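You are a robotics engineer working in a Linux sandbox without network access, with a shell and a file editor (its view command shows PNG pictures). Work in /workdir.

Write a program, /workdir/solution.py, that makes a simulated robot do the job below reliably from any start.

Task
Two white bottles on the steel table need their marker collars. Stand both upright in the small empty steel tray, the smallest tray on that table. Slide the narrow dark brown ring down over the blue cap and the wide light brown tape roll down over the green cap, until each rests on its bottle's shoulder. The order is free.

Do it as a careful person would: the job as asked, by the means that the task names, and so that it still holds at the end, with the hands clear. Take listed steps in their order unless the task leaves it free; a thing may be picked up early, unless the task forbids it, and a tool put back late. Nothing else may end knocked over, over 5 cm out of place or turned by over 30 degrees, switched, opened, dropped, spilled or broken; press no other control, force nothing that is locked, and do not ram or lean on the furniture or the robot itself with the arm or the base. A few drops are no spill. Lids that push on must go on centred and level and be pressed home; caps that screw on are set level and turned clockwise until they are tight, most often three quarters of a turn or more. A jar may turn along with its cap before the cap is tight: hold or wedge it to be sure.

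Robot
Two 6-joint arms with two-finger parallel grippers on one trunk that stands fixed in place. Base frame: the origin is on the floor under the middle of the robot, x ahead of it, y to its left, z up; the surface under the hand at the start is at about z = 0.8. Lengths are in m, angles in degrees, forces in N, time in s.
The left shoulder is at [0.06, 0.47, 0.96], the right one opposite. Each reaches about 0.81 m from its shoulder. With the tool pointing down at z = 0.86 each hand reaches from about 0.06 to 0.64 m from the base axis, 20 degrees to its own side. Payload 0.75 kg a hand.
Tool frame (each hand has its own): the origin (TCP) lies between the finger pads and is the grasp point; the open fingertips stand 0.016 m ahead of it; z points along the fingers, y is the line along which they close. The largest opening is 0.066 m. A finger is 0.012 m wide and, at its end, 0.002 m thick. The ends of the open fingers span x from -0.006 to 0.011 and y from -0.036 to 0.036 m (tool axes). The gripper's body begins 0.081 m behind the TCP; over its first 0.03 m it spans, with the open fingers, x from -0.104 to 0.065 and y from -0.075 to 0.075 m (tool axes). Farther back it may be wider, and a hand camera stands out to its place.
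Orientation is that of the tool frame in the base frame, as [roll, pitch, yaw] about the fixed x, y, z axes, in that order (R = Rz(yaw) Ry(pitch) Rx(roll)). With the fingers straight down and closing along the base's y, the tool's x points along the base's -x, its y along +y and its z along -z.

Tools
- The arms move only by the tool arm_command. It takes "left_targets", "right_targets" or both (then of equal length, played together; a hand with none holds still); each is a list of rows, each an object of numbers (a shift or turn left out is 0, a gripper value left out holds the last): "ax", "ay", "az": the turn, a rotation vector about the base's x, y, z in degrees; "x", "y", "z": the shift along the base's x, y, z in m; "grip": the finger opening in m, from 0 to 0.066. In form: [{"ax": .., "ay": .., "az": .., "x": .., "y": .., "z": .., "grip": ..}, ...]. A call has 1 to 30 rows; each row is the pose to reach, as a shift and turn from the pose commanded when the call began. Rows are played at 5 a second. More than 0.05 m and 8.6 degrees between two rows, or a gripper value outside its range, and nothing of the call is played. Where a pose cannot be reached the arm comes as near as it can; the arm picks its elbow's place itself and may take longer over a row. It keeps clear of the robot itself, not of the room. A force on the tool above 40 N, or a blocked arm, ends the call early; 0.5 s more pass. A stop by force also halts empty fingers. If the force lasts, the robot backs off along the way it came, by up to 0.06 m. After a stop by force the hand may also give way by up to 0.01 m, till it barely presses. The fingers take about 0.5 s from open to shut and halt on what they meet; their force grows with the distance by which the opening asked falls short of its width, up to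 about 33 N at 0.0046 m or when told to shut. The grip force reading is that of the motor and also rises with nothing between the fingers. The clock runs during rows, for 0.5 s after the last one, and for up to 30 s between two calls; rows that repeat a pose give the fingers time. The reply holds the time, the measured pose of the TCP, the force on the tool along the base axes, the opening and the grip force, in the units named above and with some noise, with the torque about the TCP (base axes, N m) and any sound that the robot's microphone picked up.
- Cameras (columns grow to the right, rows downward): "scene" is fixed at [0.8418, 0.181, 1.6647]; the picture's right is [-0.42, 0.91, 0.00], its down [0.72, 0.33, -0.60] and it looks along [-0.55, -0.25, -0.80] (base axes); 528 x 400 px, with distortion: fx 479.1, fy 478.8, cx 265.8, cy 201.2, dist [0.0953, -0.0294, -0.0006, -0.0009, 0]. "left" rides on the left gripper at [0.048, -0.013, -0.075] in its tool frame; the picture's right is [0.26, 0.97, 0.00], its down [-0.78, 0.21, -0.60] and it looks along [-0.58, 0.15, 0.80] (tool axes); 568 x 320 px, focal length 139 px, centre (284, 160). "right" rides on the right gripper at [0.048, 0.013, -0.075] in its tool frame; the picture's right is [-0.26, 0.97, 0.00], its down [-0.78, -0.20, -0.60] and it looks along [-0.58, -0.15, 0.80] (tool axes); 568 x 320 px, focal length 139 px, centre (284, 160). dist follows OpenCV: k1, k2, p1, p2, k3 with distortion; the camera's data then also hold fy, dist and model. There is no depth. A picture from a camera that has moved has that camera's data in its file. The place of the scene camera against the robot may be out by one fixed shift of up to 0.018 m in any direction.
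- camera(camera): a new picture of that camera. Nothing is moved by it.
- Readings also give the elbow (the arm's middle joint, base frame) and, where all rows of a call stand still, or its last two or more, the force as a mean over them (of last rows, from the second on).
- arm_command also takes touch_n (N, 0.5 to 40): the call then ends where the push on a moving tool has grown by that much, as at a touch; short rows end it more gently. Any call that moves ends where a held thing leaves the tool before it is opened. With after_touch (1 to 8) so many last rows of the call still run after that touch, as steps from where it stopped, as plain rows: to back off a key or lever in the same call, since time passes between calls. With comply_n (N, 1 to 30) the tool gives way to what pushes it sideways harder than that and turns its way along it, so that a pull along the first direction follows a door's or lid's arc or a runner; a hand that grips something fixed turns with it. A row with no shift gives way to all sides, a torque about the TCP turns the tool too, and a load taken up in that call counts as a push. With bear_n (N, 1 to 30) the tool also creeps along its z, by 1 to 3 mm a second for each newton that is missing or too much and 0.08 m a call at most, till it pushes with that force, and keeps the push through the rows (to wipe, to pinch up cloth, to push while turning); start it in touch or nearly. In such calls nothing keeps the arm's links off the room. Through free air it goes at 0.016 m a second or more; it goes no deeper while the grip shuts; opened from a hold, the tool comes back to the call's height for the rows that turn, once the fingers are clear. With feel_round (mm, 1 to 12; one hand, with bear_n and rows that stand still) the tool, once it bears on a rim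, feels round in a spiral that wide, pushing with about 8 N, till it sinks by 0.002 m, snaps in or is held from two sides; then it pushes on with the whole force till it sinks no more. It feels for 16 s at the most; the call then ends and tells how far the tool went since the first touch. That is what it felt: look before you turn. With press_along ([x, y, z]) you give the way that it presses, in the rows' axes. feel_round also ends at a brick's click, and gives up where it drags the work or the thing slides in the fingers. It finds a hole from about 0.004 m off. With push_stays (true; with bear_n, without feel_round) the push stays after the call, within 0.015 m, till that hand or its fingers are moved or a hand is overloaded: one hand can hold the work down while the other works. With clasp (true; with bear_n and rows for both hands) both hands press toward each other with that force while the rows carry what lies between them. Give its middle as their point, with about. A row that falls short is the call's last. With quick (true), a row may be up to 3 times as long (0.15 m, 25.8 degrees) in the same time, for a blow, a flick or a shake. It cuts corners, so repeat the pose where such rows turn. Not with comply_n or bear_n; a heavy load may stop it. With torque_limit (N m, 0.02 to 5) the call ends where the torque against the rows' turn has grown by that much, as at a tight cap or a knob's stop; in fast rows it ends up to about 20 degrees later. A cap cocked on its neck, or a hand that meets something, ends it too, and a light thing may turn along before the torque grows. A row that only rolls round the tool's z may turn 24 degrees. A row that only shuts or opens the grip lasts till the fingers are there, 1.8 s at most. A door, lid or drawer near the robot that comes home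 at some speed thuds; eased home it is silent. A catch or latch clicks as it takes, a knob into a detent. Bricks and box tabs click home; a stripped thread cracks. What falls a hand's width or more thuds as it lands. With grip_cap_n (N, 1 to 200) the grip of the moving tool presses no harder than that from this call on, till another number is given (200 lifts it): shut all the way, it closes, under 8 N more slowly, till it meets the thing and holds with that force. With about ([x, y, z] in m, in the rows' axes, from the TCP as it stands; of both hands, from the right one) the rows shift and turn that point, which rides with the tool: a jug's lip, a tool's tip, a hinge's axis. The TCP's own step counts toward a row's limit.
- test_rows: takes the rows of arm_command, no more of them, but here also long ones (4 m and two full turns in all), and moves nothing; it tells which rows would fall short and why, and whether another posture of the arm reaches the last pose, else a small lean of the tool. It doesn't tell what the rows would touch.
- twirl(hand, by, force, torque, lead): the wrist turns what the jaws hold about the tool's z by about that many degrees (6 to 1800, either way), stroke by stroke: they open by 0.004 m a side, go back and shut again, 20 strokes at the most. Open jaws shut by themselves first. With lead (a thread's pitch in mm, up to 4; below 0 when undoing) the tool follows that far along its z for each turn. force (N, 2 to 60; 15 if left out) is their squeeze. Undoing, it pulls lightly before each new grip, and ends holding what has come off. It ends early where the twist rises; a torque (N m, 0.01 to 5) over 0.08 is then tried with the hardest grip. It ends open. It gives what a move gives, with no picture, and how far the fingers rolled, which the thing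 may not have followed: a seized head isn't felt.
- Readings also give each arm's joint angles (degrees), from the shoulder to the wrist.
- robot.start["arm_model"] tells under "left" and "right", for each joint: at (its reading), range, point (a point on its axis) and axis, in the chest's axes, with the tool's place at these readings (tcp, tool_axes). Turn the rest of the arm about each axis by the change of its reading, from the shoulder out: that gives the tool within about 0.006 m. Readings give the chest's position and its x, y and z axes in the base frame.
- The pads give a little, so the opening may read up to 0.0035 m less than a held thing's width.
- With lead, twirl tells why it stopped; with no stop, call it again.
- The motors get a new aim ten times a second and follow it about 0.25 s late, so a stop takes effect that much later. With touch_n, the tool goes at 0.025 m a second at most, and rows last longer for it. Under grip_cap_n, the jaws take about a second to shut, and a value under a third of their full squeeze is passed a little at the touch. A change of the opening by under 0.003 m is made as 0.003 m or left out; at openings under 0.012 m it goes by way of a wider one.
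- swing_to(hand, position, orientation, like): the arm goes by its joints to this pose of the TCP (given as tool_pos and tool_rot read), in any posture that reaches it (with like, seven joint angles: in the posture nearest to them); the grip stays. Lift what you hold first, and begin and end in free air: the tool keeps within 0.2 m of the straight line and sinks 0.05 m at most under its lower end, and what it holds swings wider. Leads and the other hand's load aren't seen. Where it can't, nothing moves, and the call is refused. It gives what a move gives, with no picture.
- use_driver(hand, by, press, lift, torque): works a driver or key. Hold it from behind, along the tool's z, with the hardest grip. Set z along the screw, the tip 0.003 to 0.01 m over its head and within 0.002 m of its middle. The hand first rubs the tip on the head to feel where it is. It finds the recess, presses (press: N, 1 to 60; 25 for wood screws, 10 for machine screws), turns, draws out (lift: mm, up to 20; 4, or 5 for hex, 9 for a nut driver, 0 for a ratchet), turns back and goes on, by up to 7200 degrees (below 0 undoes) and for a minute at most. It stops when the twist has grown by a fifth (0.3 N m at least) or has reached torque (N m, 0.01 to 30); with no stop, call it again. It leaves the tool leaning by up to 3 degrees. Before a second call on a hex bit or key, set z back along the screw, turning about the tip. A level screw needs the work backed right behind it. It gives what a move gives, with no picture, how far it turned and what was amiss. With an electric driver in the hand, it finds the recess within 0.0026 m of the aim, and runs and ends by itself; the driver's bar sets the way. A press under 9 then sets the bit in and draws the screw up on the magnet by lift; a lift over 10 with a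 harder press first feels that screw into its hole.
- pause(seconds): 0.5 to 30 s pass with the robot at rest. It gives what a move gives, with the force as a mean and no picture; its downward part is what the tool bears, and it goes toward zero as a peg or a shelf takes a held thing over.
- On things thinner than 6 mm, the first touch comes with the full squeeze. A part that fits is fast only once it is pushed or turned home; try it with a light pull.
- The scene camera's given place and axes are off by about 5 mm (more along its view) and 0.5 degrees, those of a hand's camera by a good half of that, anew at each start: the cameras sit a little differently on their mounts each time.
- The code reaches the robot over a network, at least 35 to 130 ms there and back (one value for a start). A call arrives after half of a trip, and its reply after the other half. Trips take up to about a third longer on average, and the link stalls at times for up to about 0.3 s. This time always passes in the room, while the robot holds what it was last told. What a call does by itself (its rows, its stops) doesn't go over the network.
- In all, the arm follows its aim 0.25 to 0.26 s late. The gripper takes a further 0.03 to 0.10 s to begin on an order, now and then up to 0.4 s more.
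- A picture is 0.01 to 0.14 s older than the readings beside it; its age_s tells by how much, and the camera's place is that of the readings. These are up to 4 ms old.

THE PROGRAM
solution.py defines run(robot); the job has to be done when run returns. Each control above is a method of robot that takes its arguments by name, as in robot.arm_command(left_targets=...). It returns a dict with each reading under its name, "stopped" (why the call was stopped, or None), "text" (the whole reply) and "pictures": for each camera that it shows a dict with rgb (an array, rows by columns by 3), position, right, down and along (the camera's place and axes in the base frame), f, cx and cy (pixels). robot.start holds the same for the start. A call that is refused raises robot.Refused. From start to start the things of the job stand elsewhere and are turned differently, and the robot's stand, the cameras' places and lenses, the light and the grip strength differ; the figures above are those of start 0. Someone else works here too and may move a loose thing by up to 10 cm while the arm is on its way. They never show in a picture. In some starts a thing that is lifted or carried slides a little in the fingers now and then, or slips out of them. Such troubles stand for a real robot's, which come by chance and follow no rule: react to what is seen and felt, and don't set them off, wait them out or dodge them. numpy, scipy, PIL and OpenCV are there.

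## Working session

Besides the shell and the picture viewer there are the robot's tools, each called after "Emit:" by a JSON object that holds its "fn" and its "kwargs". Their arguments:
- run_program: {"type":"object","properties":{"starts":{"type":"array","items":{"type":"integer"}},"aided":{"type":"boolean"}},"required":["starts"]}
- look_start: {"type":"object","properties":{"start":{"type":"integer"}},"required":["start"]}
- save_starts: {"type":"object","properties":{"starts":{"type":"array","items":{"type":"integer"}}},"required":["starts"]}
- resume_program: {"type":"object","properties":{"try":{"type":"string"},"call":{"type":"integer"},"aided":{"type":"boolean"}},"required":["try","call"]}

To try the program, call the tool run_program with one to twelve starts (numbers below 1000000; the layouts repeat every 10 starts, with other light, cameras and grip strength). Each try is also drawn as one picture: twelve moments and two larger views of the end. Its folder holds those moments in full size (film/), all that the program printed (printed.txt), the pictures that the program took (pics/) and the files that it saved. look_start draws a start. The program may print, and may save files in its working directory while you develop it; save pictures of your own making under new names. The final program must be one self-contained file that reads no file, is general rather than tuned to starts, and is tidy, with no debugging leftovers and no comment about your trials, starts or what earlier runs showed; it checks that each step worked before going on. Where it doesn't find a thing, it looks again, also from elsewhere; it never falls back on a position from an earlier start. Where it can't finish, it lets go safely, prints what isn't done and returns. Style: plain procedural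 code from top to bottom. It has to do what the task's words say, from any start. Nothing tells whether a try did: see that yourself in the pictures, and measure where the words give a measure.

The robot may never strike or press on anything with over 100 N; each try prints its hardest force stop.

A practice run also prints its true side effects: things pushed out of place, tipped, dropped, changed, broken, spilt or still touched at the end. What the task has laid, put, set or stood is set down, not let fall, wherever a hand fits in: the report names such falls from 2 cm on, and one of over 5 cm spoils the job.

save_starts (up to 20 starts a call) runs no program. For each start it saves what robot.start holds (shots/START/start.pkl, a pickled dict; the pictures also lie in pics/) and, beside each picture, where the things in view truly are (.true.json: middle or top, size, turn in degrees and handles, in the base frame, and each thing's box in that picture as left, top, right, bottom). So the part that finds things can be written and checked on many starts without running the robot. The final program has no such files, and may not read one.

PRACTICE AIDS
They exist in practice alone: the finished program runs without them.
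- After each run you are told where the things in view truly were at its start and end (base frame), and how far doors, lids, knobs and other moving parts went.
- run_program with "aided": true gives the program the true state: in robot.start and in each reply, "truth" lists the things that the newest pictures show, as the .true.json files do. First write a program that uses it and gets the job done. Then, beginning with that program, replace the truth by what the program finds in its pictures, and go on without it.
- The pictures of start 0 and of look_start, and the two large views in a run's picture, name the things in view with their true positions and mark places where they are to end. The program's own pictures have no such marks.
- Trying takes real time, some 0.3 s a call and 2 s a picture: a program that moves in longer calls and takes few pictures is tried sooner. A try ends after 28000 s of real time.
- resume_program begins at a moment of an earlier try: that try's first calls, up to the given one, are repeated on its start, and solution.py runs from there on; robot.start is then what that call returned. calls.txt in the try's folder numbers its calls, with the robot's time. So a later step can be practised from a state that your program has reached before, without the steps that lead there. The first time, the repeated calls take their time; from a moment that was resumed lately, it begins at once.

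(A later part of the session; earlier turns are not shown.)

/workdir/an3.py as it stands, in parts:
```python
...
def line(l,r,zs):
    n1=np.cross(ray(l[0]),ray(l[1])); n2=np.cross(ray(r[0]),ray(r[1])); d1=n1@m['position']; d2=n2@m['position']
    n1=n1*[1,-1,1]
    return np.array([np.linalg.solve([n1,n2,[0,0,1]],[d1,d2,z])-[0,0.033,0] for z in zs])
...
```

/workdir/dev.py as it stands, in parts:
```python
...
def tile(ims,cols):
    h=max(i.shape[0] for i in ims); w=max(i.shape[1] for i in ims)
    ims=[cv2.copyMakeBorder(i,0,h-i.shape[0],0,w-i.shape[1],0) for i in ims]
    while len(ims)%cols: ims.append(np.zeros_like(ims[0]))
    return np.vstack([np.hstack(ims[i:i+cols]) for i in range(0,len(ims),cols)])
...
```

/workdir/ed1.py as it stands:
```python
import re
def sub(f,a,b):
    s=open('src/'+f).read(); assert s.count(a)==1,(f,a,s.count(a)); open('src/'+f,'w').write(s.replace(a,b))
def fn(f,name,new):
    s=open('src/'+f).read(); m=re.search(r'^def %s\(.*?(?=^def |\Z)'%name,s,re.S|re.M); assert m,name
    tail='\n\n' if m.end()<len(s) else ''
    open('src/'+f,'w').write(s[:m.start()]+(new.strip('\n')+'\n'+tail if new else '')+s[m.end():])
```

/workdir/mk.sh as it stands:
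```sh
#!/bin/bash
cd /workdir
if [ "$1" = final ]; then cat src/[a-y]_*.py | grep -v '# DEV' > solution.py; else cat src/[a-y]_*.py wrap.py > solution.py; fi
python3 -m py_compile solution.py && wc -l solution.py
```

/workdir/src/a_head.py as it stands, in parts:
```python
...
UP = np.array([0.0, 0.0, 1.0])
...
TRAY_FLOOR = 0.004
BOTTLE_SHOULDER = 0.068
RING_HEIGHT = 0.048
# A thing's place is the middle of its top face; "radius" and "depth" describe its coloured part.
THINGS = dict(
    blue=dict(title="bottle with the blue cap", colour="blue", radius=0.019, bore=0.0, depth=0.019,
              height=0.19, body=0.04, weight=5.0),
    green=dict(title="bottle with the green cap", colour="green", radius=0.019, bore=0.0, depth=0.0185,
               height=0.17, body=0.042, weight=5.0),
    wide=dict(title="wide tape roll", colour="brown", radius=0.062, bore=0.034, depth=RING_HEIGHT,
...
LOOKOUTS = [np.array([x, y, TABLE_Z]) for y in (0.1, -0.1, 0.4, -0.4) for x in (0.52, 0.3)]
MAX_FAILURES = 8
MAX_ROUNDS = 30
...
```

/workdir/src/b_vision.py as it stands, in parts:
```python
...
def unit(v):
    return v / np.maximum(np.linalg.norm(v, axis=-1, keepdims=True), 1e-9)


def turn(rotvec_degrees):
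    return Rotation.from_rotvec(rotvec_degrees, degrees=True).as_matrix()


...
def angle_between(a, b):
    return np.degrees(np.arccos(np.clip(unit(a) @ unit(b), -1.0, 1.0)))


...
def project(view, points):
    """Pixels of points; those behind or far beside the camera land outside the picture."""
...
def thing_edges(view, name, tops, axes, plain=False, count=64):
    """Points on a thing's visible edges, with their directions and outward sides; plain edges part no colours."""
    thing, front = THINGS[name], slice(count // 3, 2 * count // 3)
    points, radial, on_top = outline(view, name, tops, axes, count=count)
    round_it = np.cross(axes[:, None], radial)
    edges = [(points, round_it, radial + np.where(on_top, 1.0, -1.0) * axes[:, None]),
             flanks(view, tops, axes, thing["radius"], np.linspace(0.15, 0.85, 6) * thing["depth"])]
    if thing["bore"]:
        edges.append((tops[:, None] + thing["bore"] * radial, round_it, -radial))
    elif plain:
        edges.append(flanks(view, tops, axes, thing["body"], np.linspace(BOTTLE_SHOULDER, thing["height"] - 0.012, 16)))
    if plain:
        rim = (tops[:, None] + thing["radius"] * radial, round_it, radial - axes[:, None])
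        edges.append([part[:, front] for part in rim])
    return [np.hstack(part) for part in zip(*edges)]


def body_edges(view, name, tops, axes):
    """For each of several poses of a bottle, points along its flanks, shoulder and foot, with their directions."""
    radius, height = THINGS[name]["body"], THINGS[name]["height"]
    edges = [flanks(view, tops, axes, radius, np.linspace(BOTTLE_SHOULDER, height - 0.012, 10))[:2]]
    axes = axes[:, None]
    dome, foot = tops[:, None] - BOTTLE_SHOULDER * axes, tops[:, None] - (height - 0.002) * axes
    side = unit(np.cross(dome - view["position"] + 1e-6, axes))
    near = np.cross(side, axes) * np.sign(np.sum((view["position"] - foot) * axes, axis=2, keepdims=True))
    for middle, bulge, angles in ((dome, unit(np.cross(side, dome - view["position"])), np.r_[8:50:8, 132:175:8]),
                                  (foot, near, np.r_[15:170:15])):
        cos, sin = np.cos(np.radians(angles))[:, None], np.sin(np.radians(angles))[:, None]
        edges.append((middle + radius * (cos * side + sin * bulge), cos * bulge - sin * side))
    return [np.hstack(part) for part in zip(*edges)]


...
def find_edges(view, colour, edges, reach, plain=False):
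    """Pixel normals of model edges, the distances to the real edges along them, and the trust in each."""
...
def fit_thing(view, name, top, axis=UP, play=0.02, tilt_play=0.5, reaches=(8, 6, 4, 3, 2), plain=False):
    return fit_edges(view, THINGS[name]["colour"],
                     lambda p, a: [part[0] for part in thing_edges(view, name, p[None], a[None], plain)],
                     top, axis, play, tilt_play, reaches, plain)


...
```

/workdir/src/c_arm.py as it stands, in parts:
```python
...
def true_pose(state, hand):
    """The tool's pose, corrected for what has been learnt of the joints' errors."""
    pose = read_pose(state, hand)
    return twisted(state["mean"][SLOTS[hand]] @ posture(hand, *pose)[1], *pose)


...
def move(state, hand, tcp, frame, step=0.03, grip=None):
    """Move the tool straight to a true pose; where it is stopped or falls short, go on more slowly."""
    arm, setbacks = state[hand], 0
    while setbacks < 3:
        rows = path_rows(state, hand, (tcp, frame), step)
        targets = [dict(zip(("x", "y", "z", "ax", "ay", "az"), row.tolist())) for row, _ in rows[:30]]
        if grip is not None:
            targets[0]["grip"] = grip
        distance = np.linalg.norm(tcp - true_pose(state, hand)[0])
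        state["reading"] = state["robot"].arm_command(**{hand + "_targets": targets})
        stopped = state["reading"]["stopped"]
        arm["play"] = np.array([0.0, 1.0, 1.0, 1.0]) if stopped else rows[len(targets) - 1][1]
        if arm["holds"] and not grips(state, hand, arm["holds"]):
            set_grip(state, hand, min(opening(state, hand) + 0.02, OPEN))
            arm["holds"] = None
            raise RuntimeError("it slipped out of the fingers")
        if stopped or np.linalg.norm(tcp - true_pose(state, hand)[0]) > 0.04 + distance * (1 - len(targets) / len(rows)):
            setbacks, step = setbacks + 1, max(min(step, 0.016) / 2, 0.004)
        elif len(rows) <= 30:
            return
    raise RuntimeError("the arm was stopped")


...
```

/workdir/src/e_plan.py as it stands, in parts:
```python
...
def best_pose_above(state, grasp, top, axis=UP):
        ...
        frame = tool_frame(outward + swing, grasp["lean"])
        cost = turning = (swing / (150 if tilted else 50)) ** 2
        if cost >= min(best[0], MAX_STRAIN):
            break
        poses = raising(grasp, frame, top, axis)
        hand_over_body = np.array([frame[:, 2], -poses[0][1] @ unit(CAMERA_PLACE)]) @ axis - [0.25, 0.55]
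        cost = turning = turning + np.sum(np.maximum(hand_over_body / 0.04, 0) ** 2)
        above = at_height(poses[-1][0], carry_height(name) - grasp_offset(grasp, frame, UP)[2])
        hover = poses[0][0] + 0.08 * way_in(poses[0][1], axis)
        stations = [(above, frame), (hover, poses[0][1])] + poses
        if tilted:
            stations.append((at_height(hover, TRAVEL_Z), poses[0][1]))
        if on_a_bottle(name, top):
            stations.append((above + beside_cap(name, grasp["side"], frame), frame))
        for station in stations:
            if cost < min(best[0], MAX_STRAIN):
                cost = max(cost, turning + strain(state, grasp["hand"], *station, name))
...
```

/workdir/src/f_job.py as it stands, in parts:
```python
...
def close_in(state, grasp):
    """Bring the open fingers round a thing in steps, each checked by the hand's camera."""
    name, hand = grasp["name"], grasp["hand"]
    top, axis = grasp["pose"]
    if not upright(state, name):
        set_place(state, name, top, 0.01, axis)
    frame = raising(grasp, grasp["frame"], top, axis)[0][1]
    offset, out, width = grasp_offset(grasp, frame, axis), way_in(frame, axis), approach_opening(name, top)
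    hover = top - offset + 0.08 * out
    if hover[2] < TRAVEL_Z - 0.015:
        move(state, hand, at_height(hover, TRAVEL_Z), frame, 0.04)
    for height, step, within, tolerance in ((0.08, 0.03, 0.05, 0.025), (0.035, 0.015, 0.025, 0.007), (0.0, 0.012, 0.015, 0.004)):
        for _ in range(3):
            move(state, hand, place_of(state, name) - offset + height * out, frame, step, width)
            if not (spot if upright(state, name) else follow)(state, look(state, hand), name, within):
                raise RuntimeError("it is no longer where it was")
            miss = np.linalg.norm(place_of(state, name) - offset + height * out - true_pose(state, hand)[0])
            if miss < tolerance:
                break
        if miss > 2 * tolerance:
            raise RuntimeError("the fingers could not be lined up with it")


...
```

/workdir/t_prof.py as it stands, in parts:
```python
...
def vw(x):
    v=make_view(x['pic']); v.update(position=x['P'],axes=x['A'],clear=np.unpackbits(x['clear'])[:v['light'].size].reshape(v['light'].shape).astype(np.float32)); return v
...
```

```bash
cd /workdir && export OMP_NUM_THREADS=1 OPENBLAS_NUM_THREADS=1 && cp -r src src_v3 && cat > e.py <<'E'
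from ed1 import *
fn('b_vision.py','flanks','''
def flanks(view, tops, axes, radius, depths, rises=0.0):
    """For each of several poses of a cylinder, the edges along both its flanks or, by these angles, up a dome."""
    sides = np.repeat([1.0, -1.0], len(depths))[:, None]
    depths, rises = (np.tile(values, 2)[:, None] for values in np.broadcast_arrays(depths, np.radians(rises)))
    axes = axes[:, None]
    middles = tops[:, None] - depths * axes
    across = np.cross(middles - view["position"] + 1e-6, axes)
    sine = radius - np.sin(rises) * np.sum((view["position"] - middles) * axes, axis=2, keepdims=True)
    sine = np.clip(sine / np.linalg.norm(np.cos(rises) * across, axis=2, keepdims=True), -1.0, 1.0)
    radial = sine * np.cross(unit(across), axes) + np.sqrt(1 - sine ** 2) * sides * unit(across)
    outward = np.cos(rises) * radial + np.sin(rises) * axes
    points = middles + radius * outward
    return points, unit(np.cross(points - view["position"], outward)), outward


def bottle_flanks(view, name, tops, axes, count):
    """For each of several poses of a bottle, the edges along its shoulder and body."""
    thing = THINGS[name]
    depths = np.r_[np.full(count // 2, thing["shoulder"]), np.linspace(thing["shoulder"], thing["height"] - 0.012, count)]
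    return flanks(view, tops, axes, thing["body"], depths, np.r_[np.linspace(40, 6, count // 2), np.zeros(count)])
''')
sub('b_vision.py','edges.append(flanks(view, tops, axes, thing["body"], np.linspace(BOTTLE_SHOULDER, thing["height"] - 0.012, 16)))','edges.append(bottle_flanks(view, name, tops, axes, 16))')
sub('a_head.py','height=0.19, body=0.04, weight','height=0.19, body=0.04, shoulder=0.067, weight')
sub('a_head.py','height=0.17, body=0.042, weight','height=0.17, body=0.042, shoulder=0.063, weight')
E
python3 e.py; cat > t_h2.py <<'E'
from t_prof import *
from multiprocessing import Pool
np.set_printoptions(precision=2)
def alt(view,name,top,axis):
    fits=[]
    for x, tilt, z in ((0, 0, 0), (5, 0, 0), (-5, 0, 0), (0, 0, 6), (0, 0, -6), (0, 10, 0), (0, -10, 0)):
        rough = fit_thing(view, name, top + [x / 1000, 0, z / 1000], turn([0, tilt, 0]) @ axis,[0.008, 0.002, 0.008], TP, (24, 20, 16, 12, 10, 8, 6, 4, 3))
        fits.append(fit_thing(view, name, rough[0], rough[1], [0.002, 0.001, 0.002], T2, RE, True))
    return max(fits, key=lambda fit: fit[2] - 10 * np.linalg.norm(fit[0] - top) - angle_between(fit[1], axis) / 200)
G={}
for x in C:
    k=(x['run'],x['name'])
    if k not in G or x['i']-G[k][-1][-1]['i']>8: G.setdefault(k,[]).append([])
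    G[k][-1].append(x)
G=[g for v in G.values() for g in v]
def one(g):
    o,a=g[0]['o'],g[0]['a']; out=[]; rng=np.random.default_rng(g[0]['i'])
    for x in g:
        o1,a1,sh=FN(vw(x),x['name'],o+K*rng.normal(size=3)*[.001,0,.001],turn([0,2*K*rng.normal(),0])@a)
        if sh>.3: o,a=o1,a1
        out.append((round(angle_between(x['F']@a,UP)-x['tilt'],1),x['tilt'],round(sh,2),round(angle_between(a,-UP)),x['run'][5:]+':%d'%x['i']))
    return out
for spec in sys.argv[1:]:
    K=0; exec(spec)
    with Pool(2) as p: R=[r for g in p.map(one,G) for r in g]
    e=np.array([r[0] for r in R]); print(spec,len(e),'%.2f %.2f'%(e.mean(),e.std()),np.percentile([r[2] for r in R],[0,5,50]),[tuple(map(str,r)) for r in R if abs(r[0])>4.5][:14])
E
time python3 t_h2.py 'FN=fit_held' 'FN=fit_held;K=3' 'FN=alt;TP=1;T2=5;RE=(12,9,6,4,3,2)' 'FN=alt;TP=1;T2=5;RE=(12,9,6,4,3,2);K=3'
```

```text
FN=fit_held 293 -0.20 2.02 [0.26 0.73 0.83] [('6.2', '1', '0.82', '53', '015_start34:15'), ('-8.1', '9', '0.88', '53', '015_start34:17'), ('-10.7', '12', '0.26', '15', '015_start37:15'), ('6.8', '1', '0.85', '67', '015_start37:56'), ('-6.6', '8', '0.88', '68', '015_start37:58'), ('-6.4', '7', '0.86', '68', '015_start37:62'), ('6.9', '2', '0.84', '64', '017_start47:36'), ('-7.8', '9', '0.84', '64', '017_start47:38'), ('-8.4', '9', '0.87', '64', '017_start47:42')]
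FN=fit_held;K=3 293 0.25 3.24 [0.26 0.71 0.83] [('9.5', '1', '0.76', '70', '015_start34:15'), ('7.8', '9', '0.7', '69', '015_start34:17'), ('9.3', '6', '0.72', '70', '015_start34:21'), ('27.1', '0', '0.58', '72', '015_start35:56'), ('25.2', '4', '0.53', '72', '015_start35:58'), ('21.0', '4', '0.67', '70', '015_start35:62'), ('-10.7', '12', '0.26', '15', '015_start37:15'), ('9.1', '1', '0.81', '70', '015_start37:56'), ('-5.6', '8', '0.84', '69', '015_start37:58'), ('-6.4', '7', '0.88', '68', '015_start37:62'), ('7.0', '2', '0.85', '64', '017_start47:36'), ('-7.6', '9', '0.86', '63', '017_start47:38'), ('-8.2', '9', '0.87', '64', '017_start47:42')]
FN=alt;TP=1;T2=5;RE=(12,9,6,4,3,2) 293 -0.09 1.32 [0.28 0.75 0.85] [('-10.7', '12', '0.28', '15', '015_start37:15')]
FN=alt;TP=1;T2=5;RE=(12,9,6,4,3,2);K=3 293 0.33 2.21 [0.29 0.71 0.84] [('5.0', '1', '0.84', '70', '013_start21:15'), ('5.6', '1', '0.84', '70', '015_start31:15'), ('5.6', '9', '0.63', '67', '015_start34:17'), ('12.3', '6', '0.78', '73', '015_start34:21'), ('5.6', '0', '0.86', '50', '015_start35:56'), ('-10.7', '12', '0.29', '15', '015_start37:15'), ('13.0', '1', '0.69', '74', '015_start37:56'), ('-5.1', '7', '0.85', '70', '015_start37:62'), ('4.9', '1', '0.84', '17', '016_start21:17'), ('4.8', '4', '0.84', '59', '016_start27:41'), ('4.8', '4', '0.89', '60', '016_start27:44'), ('4.9', '1', '0.87', '17', '017_start21:17'), ('15.5', '3', '0.74', '67', '017_start44:17'), ('12.5', '1', '0.62', '64', '017_start44:21')]
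real	2m31.561s
user	4m51.988s
sys	0m1.880s
```

```bash
cd /workdir && for f in runs/0{09,1[0-7]}*/out.txt; do grep -H -E -B2 'held (green|blue) slid' $f | grep -E 'held|TRUE' | awk -v f=$f '/TRUE/{t=$0; next} {match($0,/slid \[[^]]*\] [0-9]+/); s=substr($0,RSTART,RLENGTH); n=split(s,a,/[][ ]+/); if (a[n]>3 || a[2]^2+a[3]^2+a[4]^2>20) {match(t,/tilt [0-9]+/); print f, s, $(NF-1), $NF, "true", substr(t,RSTART,RLENGTH)}}'; done | sed 's/runs.//; s/.out.txt//' | grep -v '^009\|^010'
```

```text
011_start1 slid [ 1.  0. -1.] 4 5 0.93 true tilt 1
011_start8 slid [-2. -1.  0.] 4 2 0.85 true tilt 2
011_start8 slid [ 3. -1. -4.] 2 3 0.84 true tilt 2
013_start13 slid [ 3.  3. -3.] 1 0 0.86 true tilt 1
013_start13 slid [-0. -0.  2.] 4 4 0.74 true tilt 1
013_start13 slid [-0.  0.  1.] 4 8 0.71 true tilt 0
013_start13 slid [ 3. -2. -4.] 2 3 0.83 true tilt 0
013_start14 slid [ 6.  3. -6.] 2 2 0.81 true tilt 0
013_start15 slid [ 2. -2. -5.] 3 3 0.74 true tilt 0
013_start16 slid [-0. -1. -5.] 2 2 0.90 true tilt 0
013_start17 slid [-0. -0. -4.] 4 4 0.90 true tilt 1
013_start18 slid [ 0.  0. -5.] 2 2 0.86 true tilt 1
013_start19 slid [-1. -2. -4.] 1 1 0.83 true tilt 1
013_start20 slid [-1.  2. -2.] 5 6 0.67 true tilt 3
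013_start20 slid [-3. -0.  2.] 5 5 0.82 true tilt 5
013_start22 slid [ 0.  1. -2.] 4 5 0.86 true tilt 2
013_start22 slid [-3. -1.  4.] 3 1 0.84 true tilt 1
013_start22 slid [ 1. -1. -5.] 1 1 0.83 true tilt 1
013_start22 slid [ 3.  0. -7.] 2 2 0.82 true tilt 1
013_start23 slid [ 1.  1. -3.] 4 6 0.88 true tilt 6
013_start24 slid [ 4.  2. -4.] 2 2 0.76 true tilt 0
013_start24 slid [ 1. -1. -3.] 6 4 0.71 true tilt 4
015_start30 slid [ 2. -1. -4.] 1 2 0.79 true tilt 1
015_start31 slid [ 0.  1. -1.] 4 5 0.97 true tilt 1
015_start31 slid [-5. -1. -2.] 2 1 0.85 true tilt 1
015_start31 slid [ 8. -2. -8.] 5 4 0.76 true tilt 5
015_start32 slid [ 4. -1. -3.] 1 1 0.89 true tilt 1
015_start33 slid [-3.  1.  1.] 11 12 0.82 true tilt 10
015_start33 slid [-2.  3.  2.] 5 4 0.78 true tilt 0
015_start33 slid [5. 0. 1.] 22 17 0.82 true tilt 2
015_start34 slid [ 3.  1. -6.] 7 7 0.85 true tilt 1
015_start35 slid [ 1. -0. -6.] 2 2 0.84 true tilt 0
015_start37 slid [-1. -1. -7.] 3 2 0.29 true tilt 12
015_start37 slid [1. 0. 7.] 1 2 0.81 true tilt 2
015_start37 slid [ 5. -1. -3.] 9 9 0.85 true tilt 1
016_start25 slid [ 4. -2. -5.] 3 4 0.75 true tilt 2
016_start27 slid [-4. -1.  3.] 7 8 0.89 true tilt 8
016_start28 slid [-2.  1. -4.] 1 1 0.81 true tilt 1
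016_start28 slid [4. 0. 5.] 1 3 0.79 true tilt 3
016_start38 slid [ 2.  1. -6.] 1 1 0.84 true tilt 1
016_start38 slid [ 2. -0.  6.] 2 1 0.82 true tilt 2
016_start39 slid [-4. -2. -1.] 1 1 0.82 true tilt 1
016_start42 slid [-5.  0.  0.] 1 0 0.96 true tilt 1
016_start42 slid [-3.  1. -4.] 1 1 0.93 true tilt 0
016_start43 slid [ 2.  1. -4.] 5 3 0.83 true tilt 4
016_start43 slid [ 2. -2. -4.] 1 1 0.82 true tilt 0
016_start43 slid [2. 0. 5.] 0 0 0.87 true tilt 2
017_start21 slid [-1. -2. -4.] 1 1 0.78 true tilt 1
017_start27 slid [ 2.  0. -4.] 5 5 0.94 true tilt 1
017_start44 slid [ 6.  2. -8.] 2 1 0.76 true tilt 0
017_start45 slid [ 4. -1. -4.] 3 4 0.72 true tilt 1
017_start46 slid [ 2. -2. -2.] 4 2 0.96 true tilt 2
017_start47 slid [ 3. -0. -4.] 10 9 0.87 true tilt 2
```

```bash
cd /workdir && export OMP_NUM_THREADS=1 OPENBLAS_NUM_THREADS=1 && cat > t_h3.py <<'E'
from t_prof import *
ims=[]
for key in sys.argv[1:]:
    x=[x for x in C if x['run'][5:]+':%d'%x['i']==key][0]; v=vw(x); n=x['name']
    for t in (0,1):
        if t: q,ax,sh=fit_thing(v,n,x['r'][0],x['r'][1],[.002,.001,.002],2,(6,4,3,2),True)
        else:
            q,ax,sh=fit_thing(v,n,x['o'],x['F'].T@UP,[.008,.002,.008],.5,(24,16,8,6,4,3)); q,ax,sh=fit_thing(v,n,q,ax,[.002,.001,.002],.5,(9,6,4,3,2),True)
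        e=[z[0] for z in thing_edges(v,n,q[None],ax[None],True)]; N,off,tr,vis=find_edges(v,n,e,2,True); Q=project(v,e[0])
        im=cv2.resize((255*(x['pic']['rgb'][:200,170:400,::-1]/255)**.7).astype(np.uint8),None,fx=2.4,fy=2.4,interpolation=cv2.INTER_CUBIC)
        for p,o,t,w in zip(Q,off,tr,vis): cv2.circle(im,tuple(((p-[170,0]+.5)*2.4).astype(int)),2,(255,0,255) if not w else (0,255,0) if t>0.3 and abs(o)<1.2 else (0,255,255) if t>0.3 else (0,0,255),-1)
        cv2.putText(im,'%s %.2f lean %.0f'%(key,sh,angle_between(ax,-UP))+str(np.round(q*1000)),(5,470),0,0.6,(0,255,255),2); ims.append(im)
cv2.imwrite('v/z.png',tile(ims[::2]+ims[1::2],len(ims)//2))
E
python3 t_h3.py 017_start47:36 015_start37:56 015_start34:15
```

```text
(no output)
```

View /workdir/v/z.png

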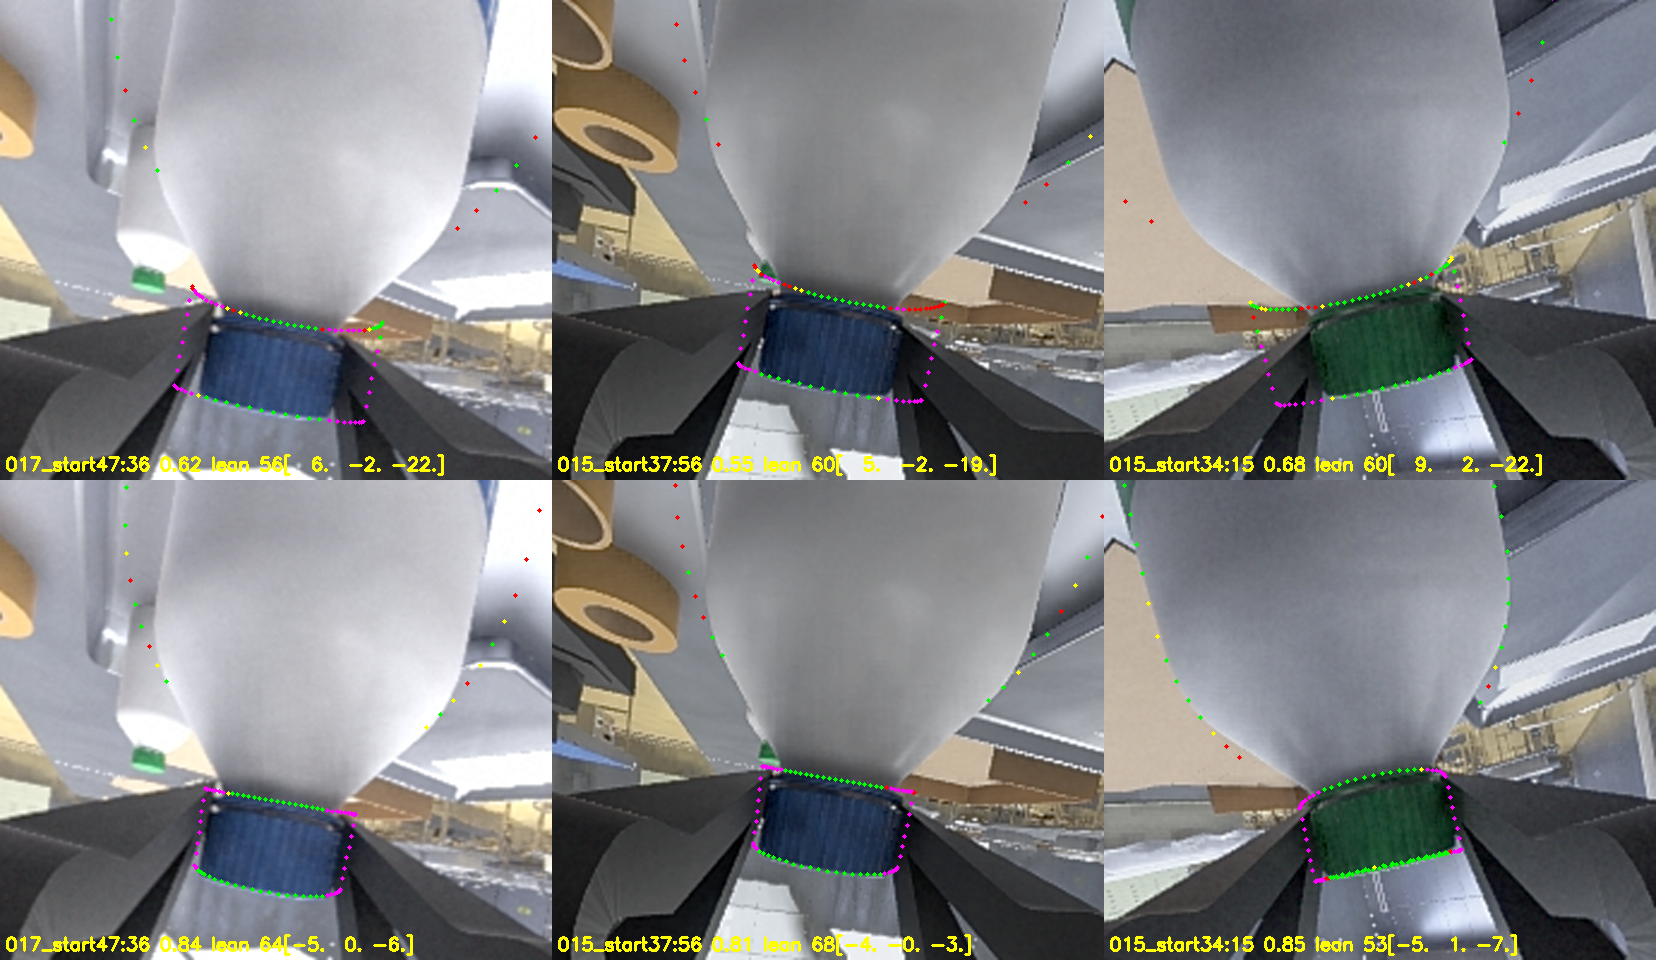

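```bash
cd /workdir && export OMP_NUM_THREADS=1 OPENBLAS_NUM_THREADS=1 && cat > e.py <<'E'
from ed1 import *
fn('b_vision.py','outline','''
def outline(view, name, tops, axes, grow=0.0, count=24):
    """For each of several poses of a thing, points round the silhouette of its coloured part."""
    thing, axes = THINGS[name], axes[..., None, :]
    sight = tops[:, None] - view["position"]
    side = unit(np.cross(sight + 1e-6, axes))
    angles = (np.arange(count) + 0.5)[:, None] * 2 * np.pi / count
    away, aside = np.cos(angles) * np.cross(axes, side), np.sin(angles) * side
    behind = np.sum(away * sight, axis=-1, keepdims=True) + thing["radius"] > 0
    camera_depth = np.sum(sight * axes, axis=-1, keepdims=True)
    on_top = behind == (camera_depth < 0)
    side_on = (camera_depth > 0) & (camera_depth < thing["depth"])
    radial = aside + np.where(side_on & (np.cos(angles) > 0), -away, away)
    rise = np.where(on_top, grow / 2, -thing["depth"] - grow / 2)
    return tops[:, None] + (thing["radius"] + grow) * radial + rise * axes, radial, on_top
''')
E
python3 e.py; python3 - <<'E'
import numpy as np
s=np.array([1.,0,0]);a=np.array([0,0,1.]);side=np.cross(s,a);print(np.cross(a,side))
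E
cat >> t_prof.py <<'E'
_te=thing_edges; _bf=bottle_flanks
def counts(c,b):
    global thing_edges,bottle_flanks
    thing_edges=lambda view,name,tops,axes,plain=False,count=64: _te(view,name,tops,axes,plain,c if plain else count)
    bottle_flanks=lambda view,name,tops,axes,count: _bf(view,name,tops,axes,b)
E
time python3 t_h2.py 'FN=fit_held' 'FN=fit_held;K=3' 'counts(64,32);FN=fit_held' 'FN=fit_held;K=3'  'FN=alt;TP=1;T2=5;RE=(12,9,6,4,3,2)' 'FN=alt;TP=1;T2=5;RE=(12,9,6,4,3,2);K=3'
```

```text
[ 1.  0. -0.]
FN=fit_held 293 -0.14 1.77 [0.26 0.73 0.83] [('6.2', '1', '0.82', '53', '015_start34:15'), ('-8.1', '9', '0.88', '53', '015_start34:17'), ('-10.7', '12', '0.26', '15', '015_start37:15')]
FN=fit_held;K=3 293 -0.14 1.73 [0.26 0.72 0.83] [('-10.7', '12', '0.26', '15', '015_start37:15'), ('-6.5', '8', '0.88', '68', '015_start37:58'), ('-6.6', '7', '0.86', '68', '015_start37:62'), ('-4.7', '9', '0.86', '59', '017_start47:38')]
counts(64,32);FN=fit_held 293 -0.14 1.75 [0.3  0.74 0.85] [('5.3', '0', '0.62', '38', '013_start13:23'), ('6.1', '1', '0.82', '53', '015_start34:15'), ('-8.0', '9', '0.81', '53', '015_start34:17'), ('-10.2', '12', '0.3', '18', '015_start37:15')]
FN=fit_held;K=3 293 -0.14 1.77 [0.28 0.74 0.85] [('7.1', '1', '0.59', '52', '015_start34:15'), ('-8.2', '9', '0.82', '53', '015_start34:17'), ('-10.7', '12', '0.28', '15', '015_start37:15'), ('-6.1', '8', '0.75', '69', '015_start37:58')]
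FN=alt;TP=1;T2=5;RE=(12,9,6,4,3,2) 293 -0.03 1.51 [0.28 0.78 0.86] [('5.5', '2', '0.75', '59', '015_start31:17'), ('5.8', '4', '0.82', '60', '015_start31:21'), ('5.7', '1', '0.8', '53', '015_start34:15'), ('-8.4', '9', '0.82', '53', '015_start34:17'), ('-10.7', '12', '0.28', '15', '015_start37:15')]
FN=alt;TP=1;T2=5;RE=(12,9,6,4,3,2);K=3 293 0.01 1.45 [0.37 0.77 0.86] [('4.7', '1', '0.79', '69', '013_start21:15'), ('5.5', '1', '0.73', '70', '015_start31:15'), ('-8.4', '9', '0.79', '53', '015_start34:17'), ('4.6', '12', '0.37', '3', '015_start37:15'), ('5.0', '1', '0.83', '18', '016_start21:17')]
real	3m30.002s
user	6m47.672s
sys	0m2.486s
```

```bash
cd /workdir && cat > e.py <<'E'
from ed1 import *
sub('b_vision.py','''    radius, height = THINGS[name]["body"], THINGS[name]["height"]
    edges = [flanks(view, tops, axes, radius, np.linspace(BOTTLE_SHOULDER, height - 0.012, 10))[:2]]''','''    radius, shoulder, height = (THINGS[name][size] for size in ("body", "shoulder", "height"))
    edges = [flanks(view, tops, axes, radius, np.linspace(shoulder, height - 0.012, 10))[:2]]''')
sub('b_vision.py','tops[:, None] - BOTTLE_SHOULDER * axes','tops[:, None] - shoulder * axes')
sub('a_head.py','BOTTLE_SHOULDER = 0.068\n','')
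fn('b_vision.py','bottle_flanks','')
sub('b_vision.py','''        edges.append(bottle_flanks(view, name, tops, axes, 16))''','''        edges.append(flanks(view, tops, axes, thing["body"], np.full(8, thing["shoulder"]), np.linspace(6, 40, 8)))
        edges.append(flanks(view, tops, axes, thing["body"], np.linspace(thing["shoulder"], thing["height"] - 0.012, 16)))''')
E
python3 e.py; ./mk.sh final; awk 'length>120{print FILENAME":"FNR": "length": "$0}' solution.py; python3 - <<'E'
import ast,re
s=open('/workdir/solution.py').read(); t=ast.parse(s)
for n in t.body:
    names=[n.name] if isinstance(n,ast.FunctionDef) else [x.id for a in getattr(n,'targets',[]) for x in ast.walk(a) if isinstance(x,ast.Name)]
    for k in names:
        if len(re.findall(r'\b%s\b'%k,s))<2: print('unused',k)
    if isinstance(n,ast.FunctionDef):
        st={x.id for x in ast.walk(n) if isinstance(x,ast.Name) and isinstance(x.ctx,ast.Store)}|{a.arg for a in n.args.args}
        ld={x.id for x in ast.walk(n) if isinstance(x,ast.Name) and isinstance(x.ctx,ast.Load)}
        if st-ld-{'_'}: print(n.name,st-ld)
E
```

```text
1214 solution.py
solution.py:236: 122:         edges.append(flanks(view, tops, axes, thing["body"], np.linspace(thing["shoulder"], thing["height"] - 0.012, 16)))
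solution.py:362: 121:             edges.append((line, np.tile(unit(line[1] - line[0]), (16, 1)), np.tile(frame @ (mirror * outward), (16, 1))))
solution.py:531: 121:         if stopped or np.linalg.norm(tcp - true_pose(state, hand)[0]) > 0.04 + distance * (1 - len(targets) / len(rows)):
solution.py:1031: 129:     for height, step, within, tolerance in ((0.08, 0.03, 0.05, 0.025), (0.035, 0.015, 0.025, 0.007), (0.0, 0.012, 0.015, 0.004)):
unused run
```

```bash
cd /workdir && cat > e.py <<'E'
from ed1 import *
sub('b_vision.py','''        edges.append(flanks(view, tops, axes, thing["body"], np.full(8, thing["shoulder"]), np.linspace(6, 40, 8)))
        edges.append(flanks(view, tops, axes, thing["body"], np.linspace(thing["shoulder"], thing["height"] - 0.012, 16)))''','''        body, shoulder, height = (thing[size] for size in ("body", "shoulder", "height"))
        edges.append(flanks(view, tops, axes, body, np.full(8, shoulder), np.linspace(6, 40, 8)))
        edges.append(flanks(view, tops, axes, body, np.linspace(shoulder, height - 0.012, 16)))''')
sub('b_vision.py','''            edges.append((line, np.tile(unit(line[1] - line[0]), (16, 1)), np.tile(frame @ (mirror * outward), (16, 1))))''','''            edges.append(np.broadcast_arrays(line, unit(line[1] - line[0]), frame @ (mirror * outward)))''')
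sub('c_arm.py','''        distance = np.linalg.norm(tcp - true_pose(state, hand)[0])
''','''        still_to_go = np.linalg.norm(tcp - true_pose(state, hand)[0]) * (1 - len(targets) / len(rows))
''')
sub('c_arm.py','> 0.04 + distance * (1 - len(targets) / len(rows)):','> still_to_go + 0.04:')
sub('f_job.py','in ((0.08, 0.03, 0.05, 0.025), (0.035, 0.015, 0.025, 0.007), (0.0, 0.012, 0.015, 0.004)):','in APPROACH:')
sub('a_head.py','''MAX_FAILURES = 8''','''# Stops on the way to a grasp: height over it, length of a row, radius of the search and allowed miss.
HOVER = 0.08
APPROACH = ((HOVER, 0.03, 0.05, 0.025), (0.035, 0.015, 0.025, 0.007), (0.0, 0.012, 0.015, 0.004))
MAX_FAILURES = 8''')
sub('f_job.py','top - offset + 0.08 * out','top - offset + HOVER * out')
sub('e_plan.py','poses[0][0] + 0.08 * way_in','poses[0][0] + HOVER * way_in')
E
python3 e.py; ./mk.sh
```

```text
1282 solution.py
```

Emit:
{"fn": "run_program", "kwargs": {"starts": [54,55,56,57,58,59,60,61,62,63,64,67], "aided": true}}

```text
start 54: the program ran to its end; ended at 116 s after 96 calls; force stops 0; side effects: none; picture: runs/018_start54/film.png
truly, at the start (base frame, m): saline bottle middle [0.371, 0.382, 0.895], turned -111.0 degrees; steel tray top [0.527, 0.072, 0.804], turned 97.0 degrees; nearly spent tape roll middle [0.255, 0.164, 0.824], turned -10.0 degrees; peptone bottle middle [0.476, -0.256, 0.885], turned -148.0 degrees; spare tape roll middle [0.271, -0.064, 0.824], turned -80.0 degrees; steel freezing tray middle [0.527, 0.072, 0.821], turned 97.0 degrees
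truly, at the end (base frame, m): saline bottle middle [0.476, 0.132, 0.899], turned -136.0 degrees; nearly spent tape roll middle [0.477, 0.134, 0.967], turned 36.0 degrees; peptone bottle middle [0.509, 0.01, 0.889], turned -96.0 degrees; spare tape roll middle [0.507, 0.007, 0.954], turned -126.0 degrees
truly, parts that move: third carton left flap turns from 90 (shut) to 0 (open) degrees: -0 at the start, -0 to -0 on the way, -0 at the end

start 55: the program ran to its end; ended at 176 s after 126 calls; force stops 0; side effects: none; picture: runs/018_start55/film.png
truly, at the start (base frame, m): saline bottle middle [0.294, 0.22, 0.895], turned 80.0 degrees; steel tray top [0.5, -0.071, 0.804], turned -90.0 degrees; nearly spent tape roll middle [0.284, 0.043, 0.824], turned 105.0 degrees; peptone bottle middle [0.416, -0.315, 0.885], turned 111.0 degrees; spare tape roll middle [0.269, -0.213, 0.824], turned 102.0 degrees; steel freezing tray middle [0.5, -0.071, 0.821], turned -90.0 degrees
truly, at the end (base frame, m): saline bottle middle [0.466, 0.003, 0.899], turned 110.0 degrees; steel tray top [0.5, -0.071, 0.804], turned -90.0 degrees; nearly spent tape roll middle [0.465, 0.006, 0.967], turned 152.0 degrees; peptone bottle middle [0.464, -0.133, 0.889], turned 124.0 degrees; spare tape roll middle [0.464, -0.134, 0.954], turned 63.0 degrees
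truly, parts that move: third carton left flap turns from 90 (shut) to 0 (open) degrees: -0 at the start, -0 to -0 on the way, -0 at the end; third carton front flap turns from 90 (shut) to 0 (open) degrees: 0 at the start, 0 to 0 on the way, 0 at the end
TROUBLE narrow it is no longer where it was

start 56: the program ran to its end; ended at 125 s after 96 calls; force stops 0; side effects: none; picture: runs/018_start56/film.png
truly, at the start (base frame, m): saline bottle middle [0.307, 0.205, 0.895], turned 38.0 degrees; steel tray top [0.532, -0.065, 0.804], turned 80.0 degrees; nearly spent tape roll middle [0.262, 0.041, 0.824], turned 47.0 degrees; peptone bottle middle [0.474, -0.326, 0.885], turned 166.0 degrees; spare tape roll middle [0.275, -0.29, 0.824], turned 142.0 degrees; steel freezing tray middle [0.532, -0.065, 0.821], turned 80.0 degrees
truly, at the end (base frame, m): saline bottle middle [0.514, 0.004, 0.899], turned 55.0 degrees; steel tray top [0.532, -0.065, 0.804], turned 80.0 degrees; nearly spent tape roll middle [0.513, 0.009, 0.967], turned 86.0 degrees; peptone bottle middle [0.483, -0.126, 0.889], turned -172.0 degrees; spare tape roll middle [0.483, -0.125, 0.954], turned 115.0 degrees; third carton front flap middle [0.521, -0.59, 0.802], turned to 0.0 degrees (shut 90.0, open 0.0)
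truly, parts that move: third carton front flap turns from 90 (shut) to 0 (open) degrees: 0 at the start, 0 to 0 on the way, 0 at the end; third carton left flap turns from 90 (shut) to 0 (open) degrees: -0 at the start, -0 to -0 on the way, -0 at the end; third carton lid turns from 90 (shut) to 0 (open) degrees: -0 at the start, -0 to -0 on the way, -0 at the end

start 57: the program ran to its end; ended at 122 s after 96 calls; force stops 0; side effects: none; picture: runs/018_start57/film.png
truly, at the start (base frame, m): saline bottle middle [0.457, 0.167, 0.895], turned 147.0 degrees; steel tray top [0.5, -0.126, 0.804], turned -90.0 degrees; nearly spent tape roll middle [0.271, -0.058, 0.824], turned 62.0 degrees; peptone bottle middle [0.458, -0.486, 0.885], turned -10.0 degrees; spare tape roll middle [0.268, -0.225, 0.824], turned 113.0 degrees; steel cup middle [0.607, 0.215, 0.851], turned 5.0 degrees; steel freezing tray middle [0.5, -0.126, 0.821], turned -90.0 degrees
truly, at the end (base frame, m): saline bottle middle [0.468, -0.051, 0.899], turned 160.0 degrees; nearly spent tape roll middle [0.468, -0.052, 0.967], turned 94.0 degrees; peptone bottle middle [0.463, -0.188, 0.889], turned 29.0 degrees; spare tape roll middle [0.464, -0.189, 0.954], turned 102.0 degrees
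truly, parts that move: third carton front flap turns from 90 (shut) to 0 (open) degrees: 0 at the start, 0 to 0 on the way, 0 at the end; third carton left flap turns from 90 (shut) to 0 (open) degrees: -0 at the start, -0 to -0 on the way, -0 at the end; third carton lid turns from 90 (shut) to 0 (open) degrees: -0 at the start, -0 to -0 on the way, -0 at the end

start 58: the program ran to its end; ended at 117 s after 96 calls; force stops 0; side effects: none; picture: runs/018_start58/film.png
truly, at the start (base frame, m): saline bottle middle [0.381, 0.052, 0.895], turned 102.0 degrees; steel tray top [0.506, -0.175, 0.804], turned -93.0 degrees; nearly spent tape roll middle [0.263, -0.079, 0.824], turned 102.0 degrees; peptone bottle middle [0.373, -0.474, 0.885], turned 147.0 degrees; spare tape roll middle [0.3, -0.27, 0.824], turned -90.0 degrees; steel freezing tray middle [0.506, -0.175, 0.821], turned -93.0 degrees
truly, at the end (base frame, m): saline bottle middle [0.475, -0.106, 0.899], turned 85.0 degrees; steel tray top [0.506, -0.175, 0.804], turned -93.0 degrees; nearly spent tape roll middle [0.475, -0.107, 0.967], turned 66.0 degrees; peptone bottle middle [0.464, -0.243, 0.889], turned 177.0 degrees; spare tape roll middle [0.466, -0.242, 0.954], turned -81.0 degrees
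truly, parts that move: third carton front flap turns from 90 (shut) to 0 (open) degrees: 0 at the start, 0 to 0 on the way, 0 at the end; third carton left flap turns from 90 (shut) to 0 (open) degrees: -0 at the start, -0 to -0 on the way, -0 at the end

start 59: the program ran to its end; ended at 205 s after 169 calls; force stops 0; side effects: none; picture: runs/018_start59/film.png
truly, at the start (base frame, m): saline bottle middle [0.358, 0.407, 0.895], turned 65.0 degrees; steel tray top [0.506, 0.059, 0.804], turned 87.0 degrees; nearly spent tape roll middle [0.251, 0.236, 0.824], turned 22.0 degrees; peptone bottle middle [0.535, -0.238, 0.885], turned -64.0 degrees; spare tape roll middle [0.278, -0.027, 0.824], turned 58.0 degrees; steel freezing tray middle [0.506, 0.059, 0.821], turned 87.0 degrees
truly, at the end (base frame, m): saline bottle middle [0.473, 0.133, 0.899], turned 32.0 degrees; steel tray top [0.506, 0.059, 0.804], turned 87.0 degrees; nearly spent tape roll middle [0.472, 0.137, 0.967], turned 61.0 degrees; peptone bottle middle [0.466, -0.012, 0.889], turned -42.0 degrees; spare tape roll middle [0.466, -0.014, 0.954], turned 100.0 degrees
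truly, parts that move: third carton left flap turns from 90 (shut) to 0 (open) degrees: -0 at the start, -0 to -0 on the way, -0 at the end; third carton front flap turns from 90 (shut) to 0 (open) degrees: 0 at the start, 0 to 0 on the way, 0 at the end
#35 l t=39 n=4 [0.3602, 0.4076, 1.0526] F6 w 0.0 stopped in row 4 (left hand): the held thing left the tool; t
TROUBLE blue it slipped out of the fingers
TROUBLE wide it could not be lined up with the cap
#111 r t=131 n=13 [0.448, -0.2291, 0.9178] F3 w 0.0 stopped in row 5 (right hand): the held thing left the too
TROUBLE wide it slipped out of the fingers

start 60: the program ran to its end; ended at 140 s after 115 calls; force stops 0; side effects: none; picture: runs/018_start60/film.png
truly, at the start (base frame, m): saline bottle middle [0.438, 0.214, 0.895], turned -86.0 degrees; steel tray top [0.5, -0.003, 0.804], turned -90.0 degrees; nearly spent tape roll middle [0.312, 0.203, 0.824], turned -70.0 degrees; peptone bottle middle [0.565, -0.229, 0.885], turned -85.0 degrees; spare tape roll middle [0.281, -0.219, 0.824], turned 37.0 degrees; steel freezing tray middle [0.5, -0.003, 0.821], turned -90.0 degrees
truly, at the end (base frame, m): saline bottle middle [0.467, 0.066, 0.899], turned -91.0 degrees; steel tray top [0.5, -0.003, 0.804], turned -90.0 degrees; nearly spent tape roll middle [0.466, 0.066, 0.967], turned -43.0 degrees; peptone bottle middle [0.477, -0.069, 0.889], turned -69.0 degrees; spare tape roll middle [0.475, -0.073, 0.954], turned -75.0 degrees
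truly, parts that move: third carton left flap turns from 90 (shut) to 0 (open) degrees: -0 at the start, -0 to -0 on the way, -0 at the end
#57 r t=66 n=12 [0.3291, -0.2244, 0.9509] F2 w 0.0 stopped in row 6 (right hand): the held thing left the tool
TROUBLE wide it slipped out of the fingers

start 61: the program ran to its end; ended at 120 s after 98 calls; force stops 0; side effects: none; picture: runs/018_start61/film.png
truly, at the start (base frame, m): saline bottle middle [0.414, 0.379, 0.895], turned -87.0 degrees; steel tray top [0.536, 0.136, 0.804], turned 100.0 degrees; nearly spent tape roll middle [0.253, 0.389, 0.824], turned 84.0 degrees; peptone bottle middle [0.39, -0.173, 0.885], turned -79.0 degrees; spare tape roll middle [0.269, 0.083, 0.824], turned 100.0 degrees; steel freezing tray middle [0.536, 0.136, 0.821], turned 100.0 degrees; steel cup middle [0.607, 0.484, 0.851], turned 5.0 degrees
truly, at the end (base frame, m): saline bottle middle [0.488, 0.196, 0.899], turned -104.0 degrees; nearly spent tape roll middle [0.488, 0.197, 0.967], turned 120.0 degrees; peptone bottle middle [0.509, 0.059, 0.889], turned -14.0 degrees; spare tape roll middle [0.508, 0.059, 0.954], turned 66.0 degrees
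truly, parts that move: third carton left flap turns from 90 (shut) to 0 (open) degrees: -0 at the start, -0 to -0 on the way, -0 at the end

start 62: the program ran to its end; ended at 189 s after 155 calls; force stops 0; side effects: none; picture: runs/018_start62/film.png
truly, at the start (base frame, m): saline bottle middle [0.526, 0.084, 0.895], turned -88.0 degrees; steel tray top [0.611, -0.17, 0.804], turned -91.0 degrees; nearly spent tape roll middle [0.302, -0.12, 0.824], turned -158.0 degrees; peptone bottle middle [0.492, -0.535, 0.885], turned 68.0 degrees; spare tape roll middle [0.317, -0.446, 0.824], turned -74.0 degrees; third carton front flap middle [0.572, -0.641, 0.802], turned to 0.0 degrees (shut 90.0, open 0.0)
truly, at the end (base frame, m): saline bottle middle [0.579, -0.097, 0.899], turned -132.0 degrees; steel tray top [0.611, -0.17, 0.804], turned -91.0 degrees; nearly spent tape roll middle [0.579, -0.1, 0.967], turned 145.0 degrees; peptone bottle middle [0.576, -0.23, 0.889], turned 105.0 degrees; spare tape roll middle [0.577, -0.231, 0.954], turned -78.0 degrees
truly, parts that move: third carton front flap turns from 90 (shut) to 0 (open) degrees: 0 at the start, 0 to 0 on the way, 0 at the end; third carton lid turns from 90 (shut) to 0 (open) degrees: -0 at the start, -0 to -0 on the way, -0 at the end; third carton left flap turns from 90 (shut) to 0 (open) degrees: -0 at the start, -0 to -0 on the way, -0 at the end
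#14 r t=13 n=5 [0.4945, -0.5364, 1.0393] F4 w 0.0 stopped in row 5 (right hand): the held thing left the tool;
TROUBLE green it slipped out of the fingers
#32 r t=34 n=5 [0.4993, -0.5358, 1.0384] F4 w 0.0 stopped in row 5 (right hand): the held thing left the tool;
TROUBLE green it slipped out of the fingers

start 63: the program ran to its end; ended at 179 s after 130 calls; force stops 0; side effects: none; picture: runs/018_start63/film.png
truly, at the start (base frame, m): saline bottle middle [0.314, 0.367, 0.895], turned 6.0 degrees; steel tray top [0.528, 0.05, 0.804], turned 79.0 degrees; nearly spent tape roll middle [0.275, 0.165, 0.824], turned -49.0 degrees; peptone bottle middle [0.465, -0.266, 0.885], turned -12.0 degrees; spare tape roll middle [0.262, -0.059, 0.824], turned 9.0 degrees; steel freezing tray middle [0.528, 0.05, 0.821], turned 79.0 degrees
truly, at the end (base frame, m): saline bottle middle [0.502, 0.133, 0.899], turned 36.0 degrees; steel tray top [0.528, 0.05, 0.804], turned 79.0 degrees; nearly spent tape roll middle [0.503, 0.134, 0.967], turned 0.0 degrees; peptone bottle middle [0.494, 0.011, 0.889], turned 24.0 degrees; spare tape roll middle [0.488, 0.003, 0.954], turned -39.0 degrees; steel cup middle [0.607, 0.462, 0.851], turned 5.0 degrees
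truly, parts that move: third carton left flap turns from 90 (shut) to 0 (open) degrees: -0 at the start, -0 to -0 on the way, -0 at the end; third carton front flap turns from 90 (shut) to 0 (open) degrees: 0 at the start, 0 to 0 on the way, 0 at the end
TROUBLE narrow it is no longer where it was

start 64: the program ran to its end; ended at 148 s after 118 calls; force stops 0; side effects: none; picture: runs/018_start64/film.png
truly, at the start (base frame, m): saline bottle middle [0.371, 0.382, 0.895], turned -111.0 degrees; steel tray top [0.527, 0.072, 0.804], turned 97.0 degrees; nearly spent tape roll middle [0.255, 0.164, 0.824], turned -10.0 degrees; peptone bottle middle [0.476, -0.256, 0.885], turned -148.0 degrees; spare tape roll middle [0.271, -0.064, 0.824], turned -80.0 degrees; steel freezing tray middle [0.527, 0.072, 0.821], turned 97.0 degrees
truly, at the end (base frame, m): saline bottle middle [0.475, 0.131, 0.899], turned -135.0 degrees; nearly spent tape roll middle [0.476, 0.133, 0.967], turned 37.0 degrees; peptone bottle middle [0.51, 0.0, 0.889], turned -131.0 degrees; spare tape roll middle [0.505, -0.003, 0.954], turned -125.0 degrees; steel cup middle [0.607, 0.432, 0.851], turned 5.0 degrees
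truly, parts that move: third carton left flap turns from 90 (shut) to 0 (open) degrees: -0 at the start, -0 to -0 on the way, -0 at the end
#16 r t=21 n=22 [0.4909, -0.1122, 1.0334] F7 w 0.0 stopped in row 13 (right hand): the held thing left the too
TROUBLE green it slipped out of the fingers

start 67: the program ran to its end; ended at 152 s after 118 calls; force stops 0; side effects: none; picture: runs/018_start67/film.png
truly, at the start (base frame, m): saline bottle middle [0.457, 0.167, 0.895], turned 147.0 degrees; steel tray top [0.5, -0.126, 0.804], turned -90.0 degrees; nearly spent tape roll middle [0.271, -0.058, 0.824], turned 63.0 degrees; peptone bottle middle [0.458, -0.486, 0.885], turned -10.0 degrees; spare tape roll middle [0.268, -0.225, 0.824], turned 113.0 degrees
truly, at the end (base frame, m): saline bottle middle [0.464, -0.054, 0.899], turned 160.0 degrees; steel tray top [0.5, -0.126, 0.804], turned -90.0 degrees; nearly spent tape roll middle [0.464, -0.054, 0.967], turned 104.0 degrees; peptone bottle middle [0.464, -0.191, 0.889], turned 27.0 degrees; spare tape roll middle [0.466, -0.192, 0.954], turned 101.0 degrees
truly, parts that move: third carton front flap turns from 90 (shut) to 0 (open) degrees: 0 at the start, 0 to 0 on the way, 0 at the end; third carton left flap turns from 90 (shut) to 0 (open) degrees: -0 at the start, -0 to -0 on the way, -0 at the end; third carton lid turns from 90 (shut) to 0 (open) degrees: -0 at the start, -0 to -0 on the way, -0 at the end
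TROUBLE narrow it is no longer where it was
```

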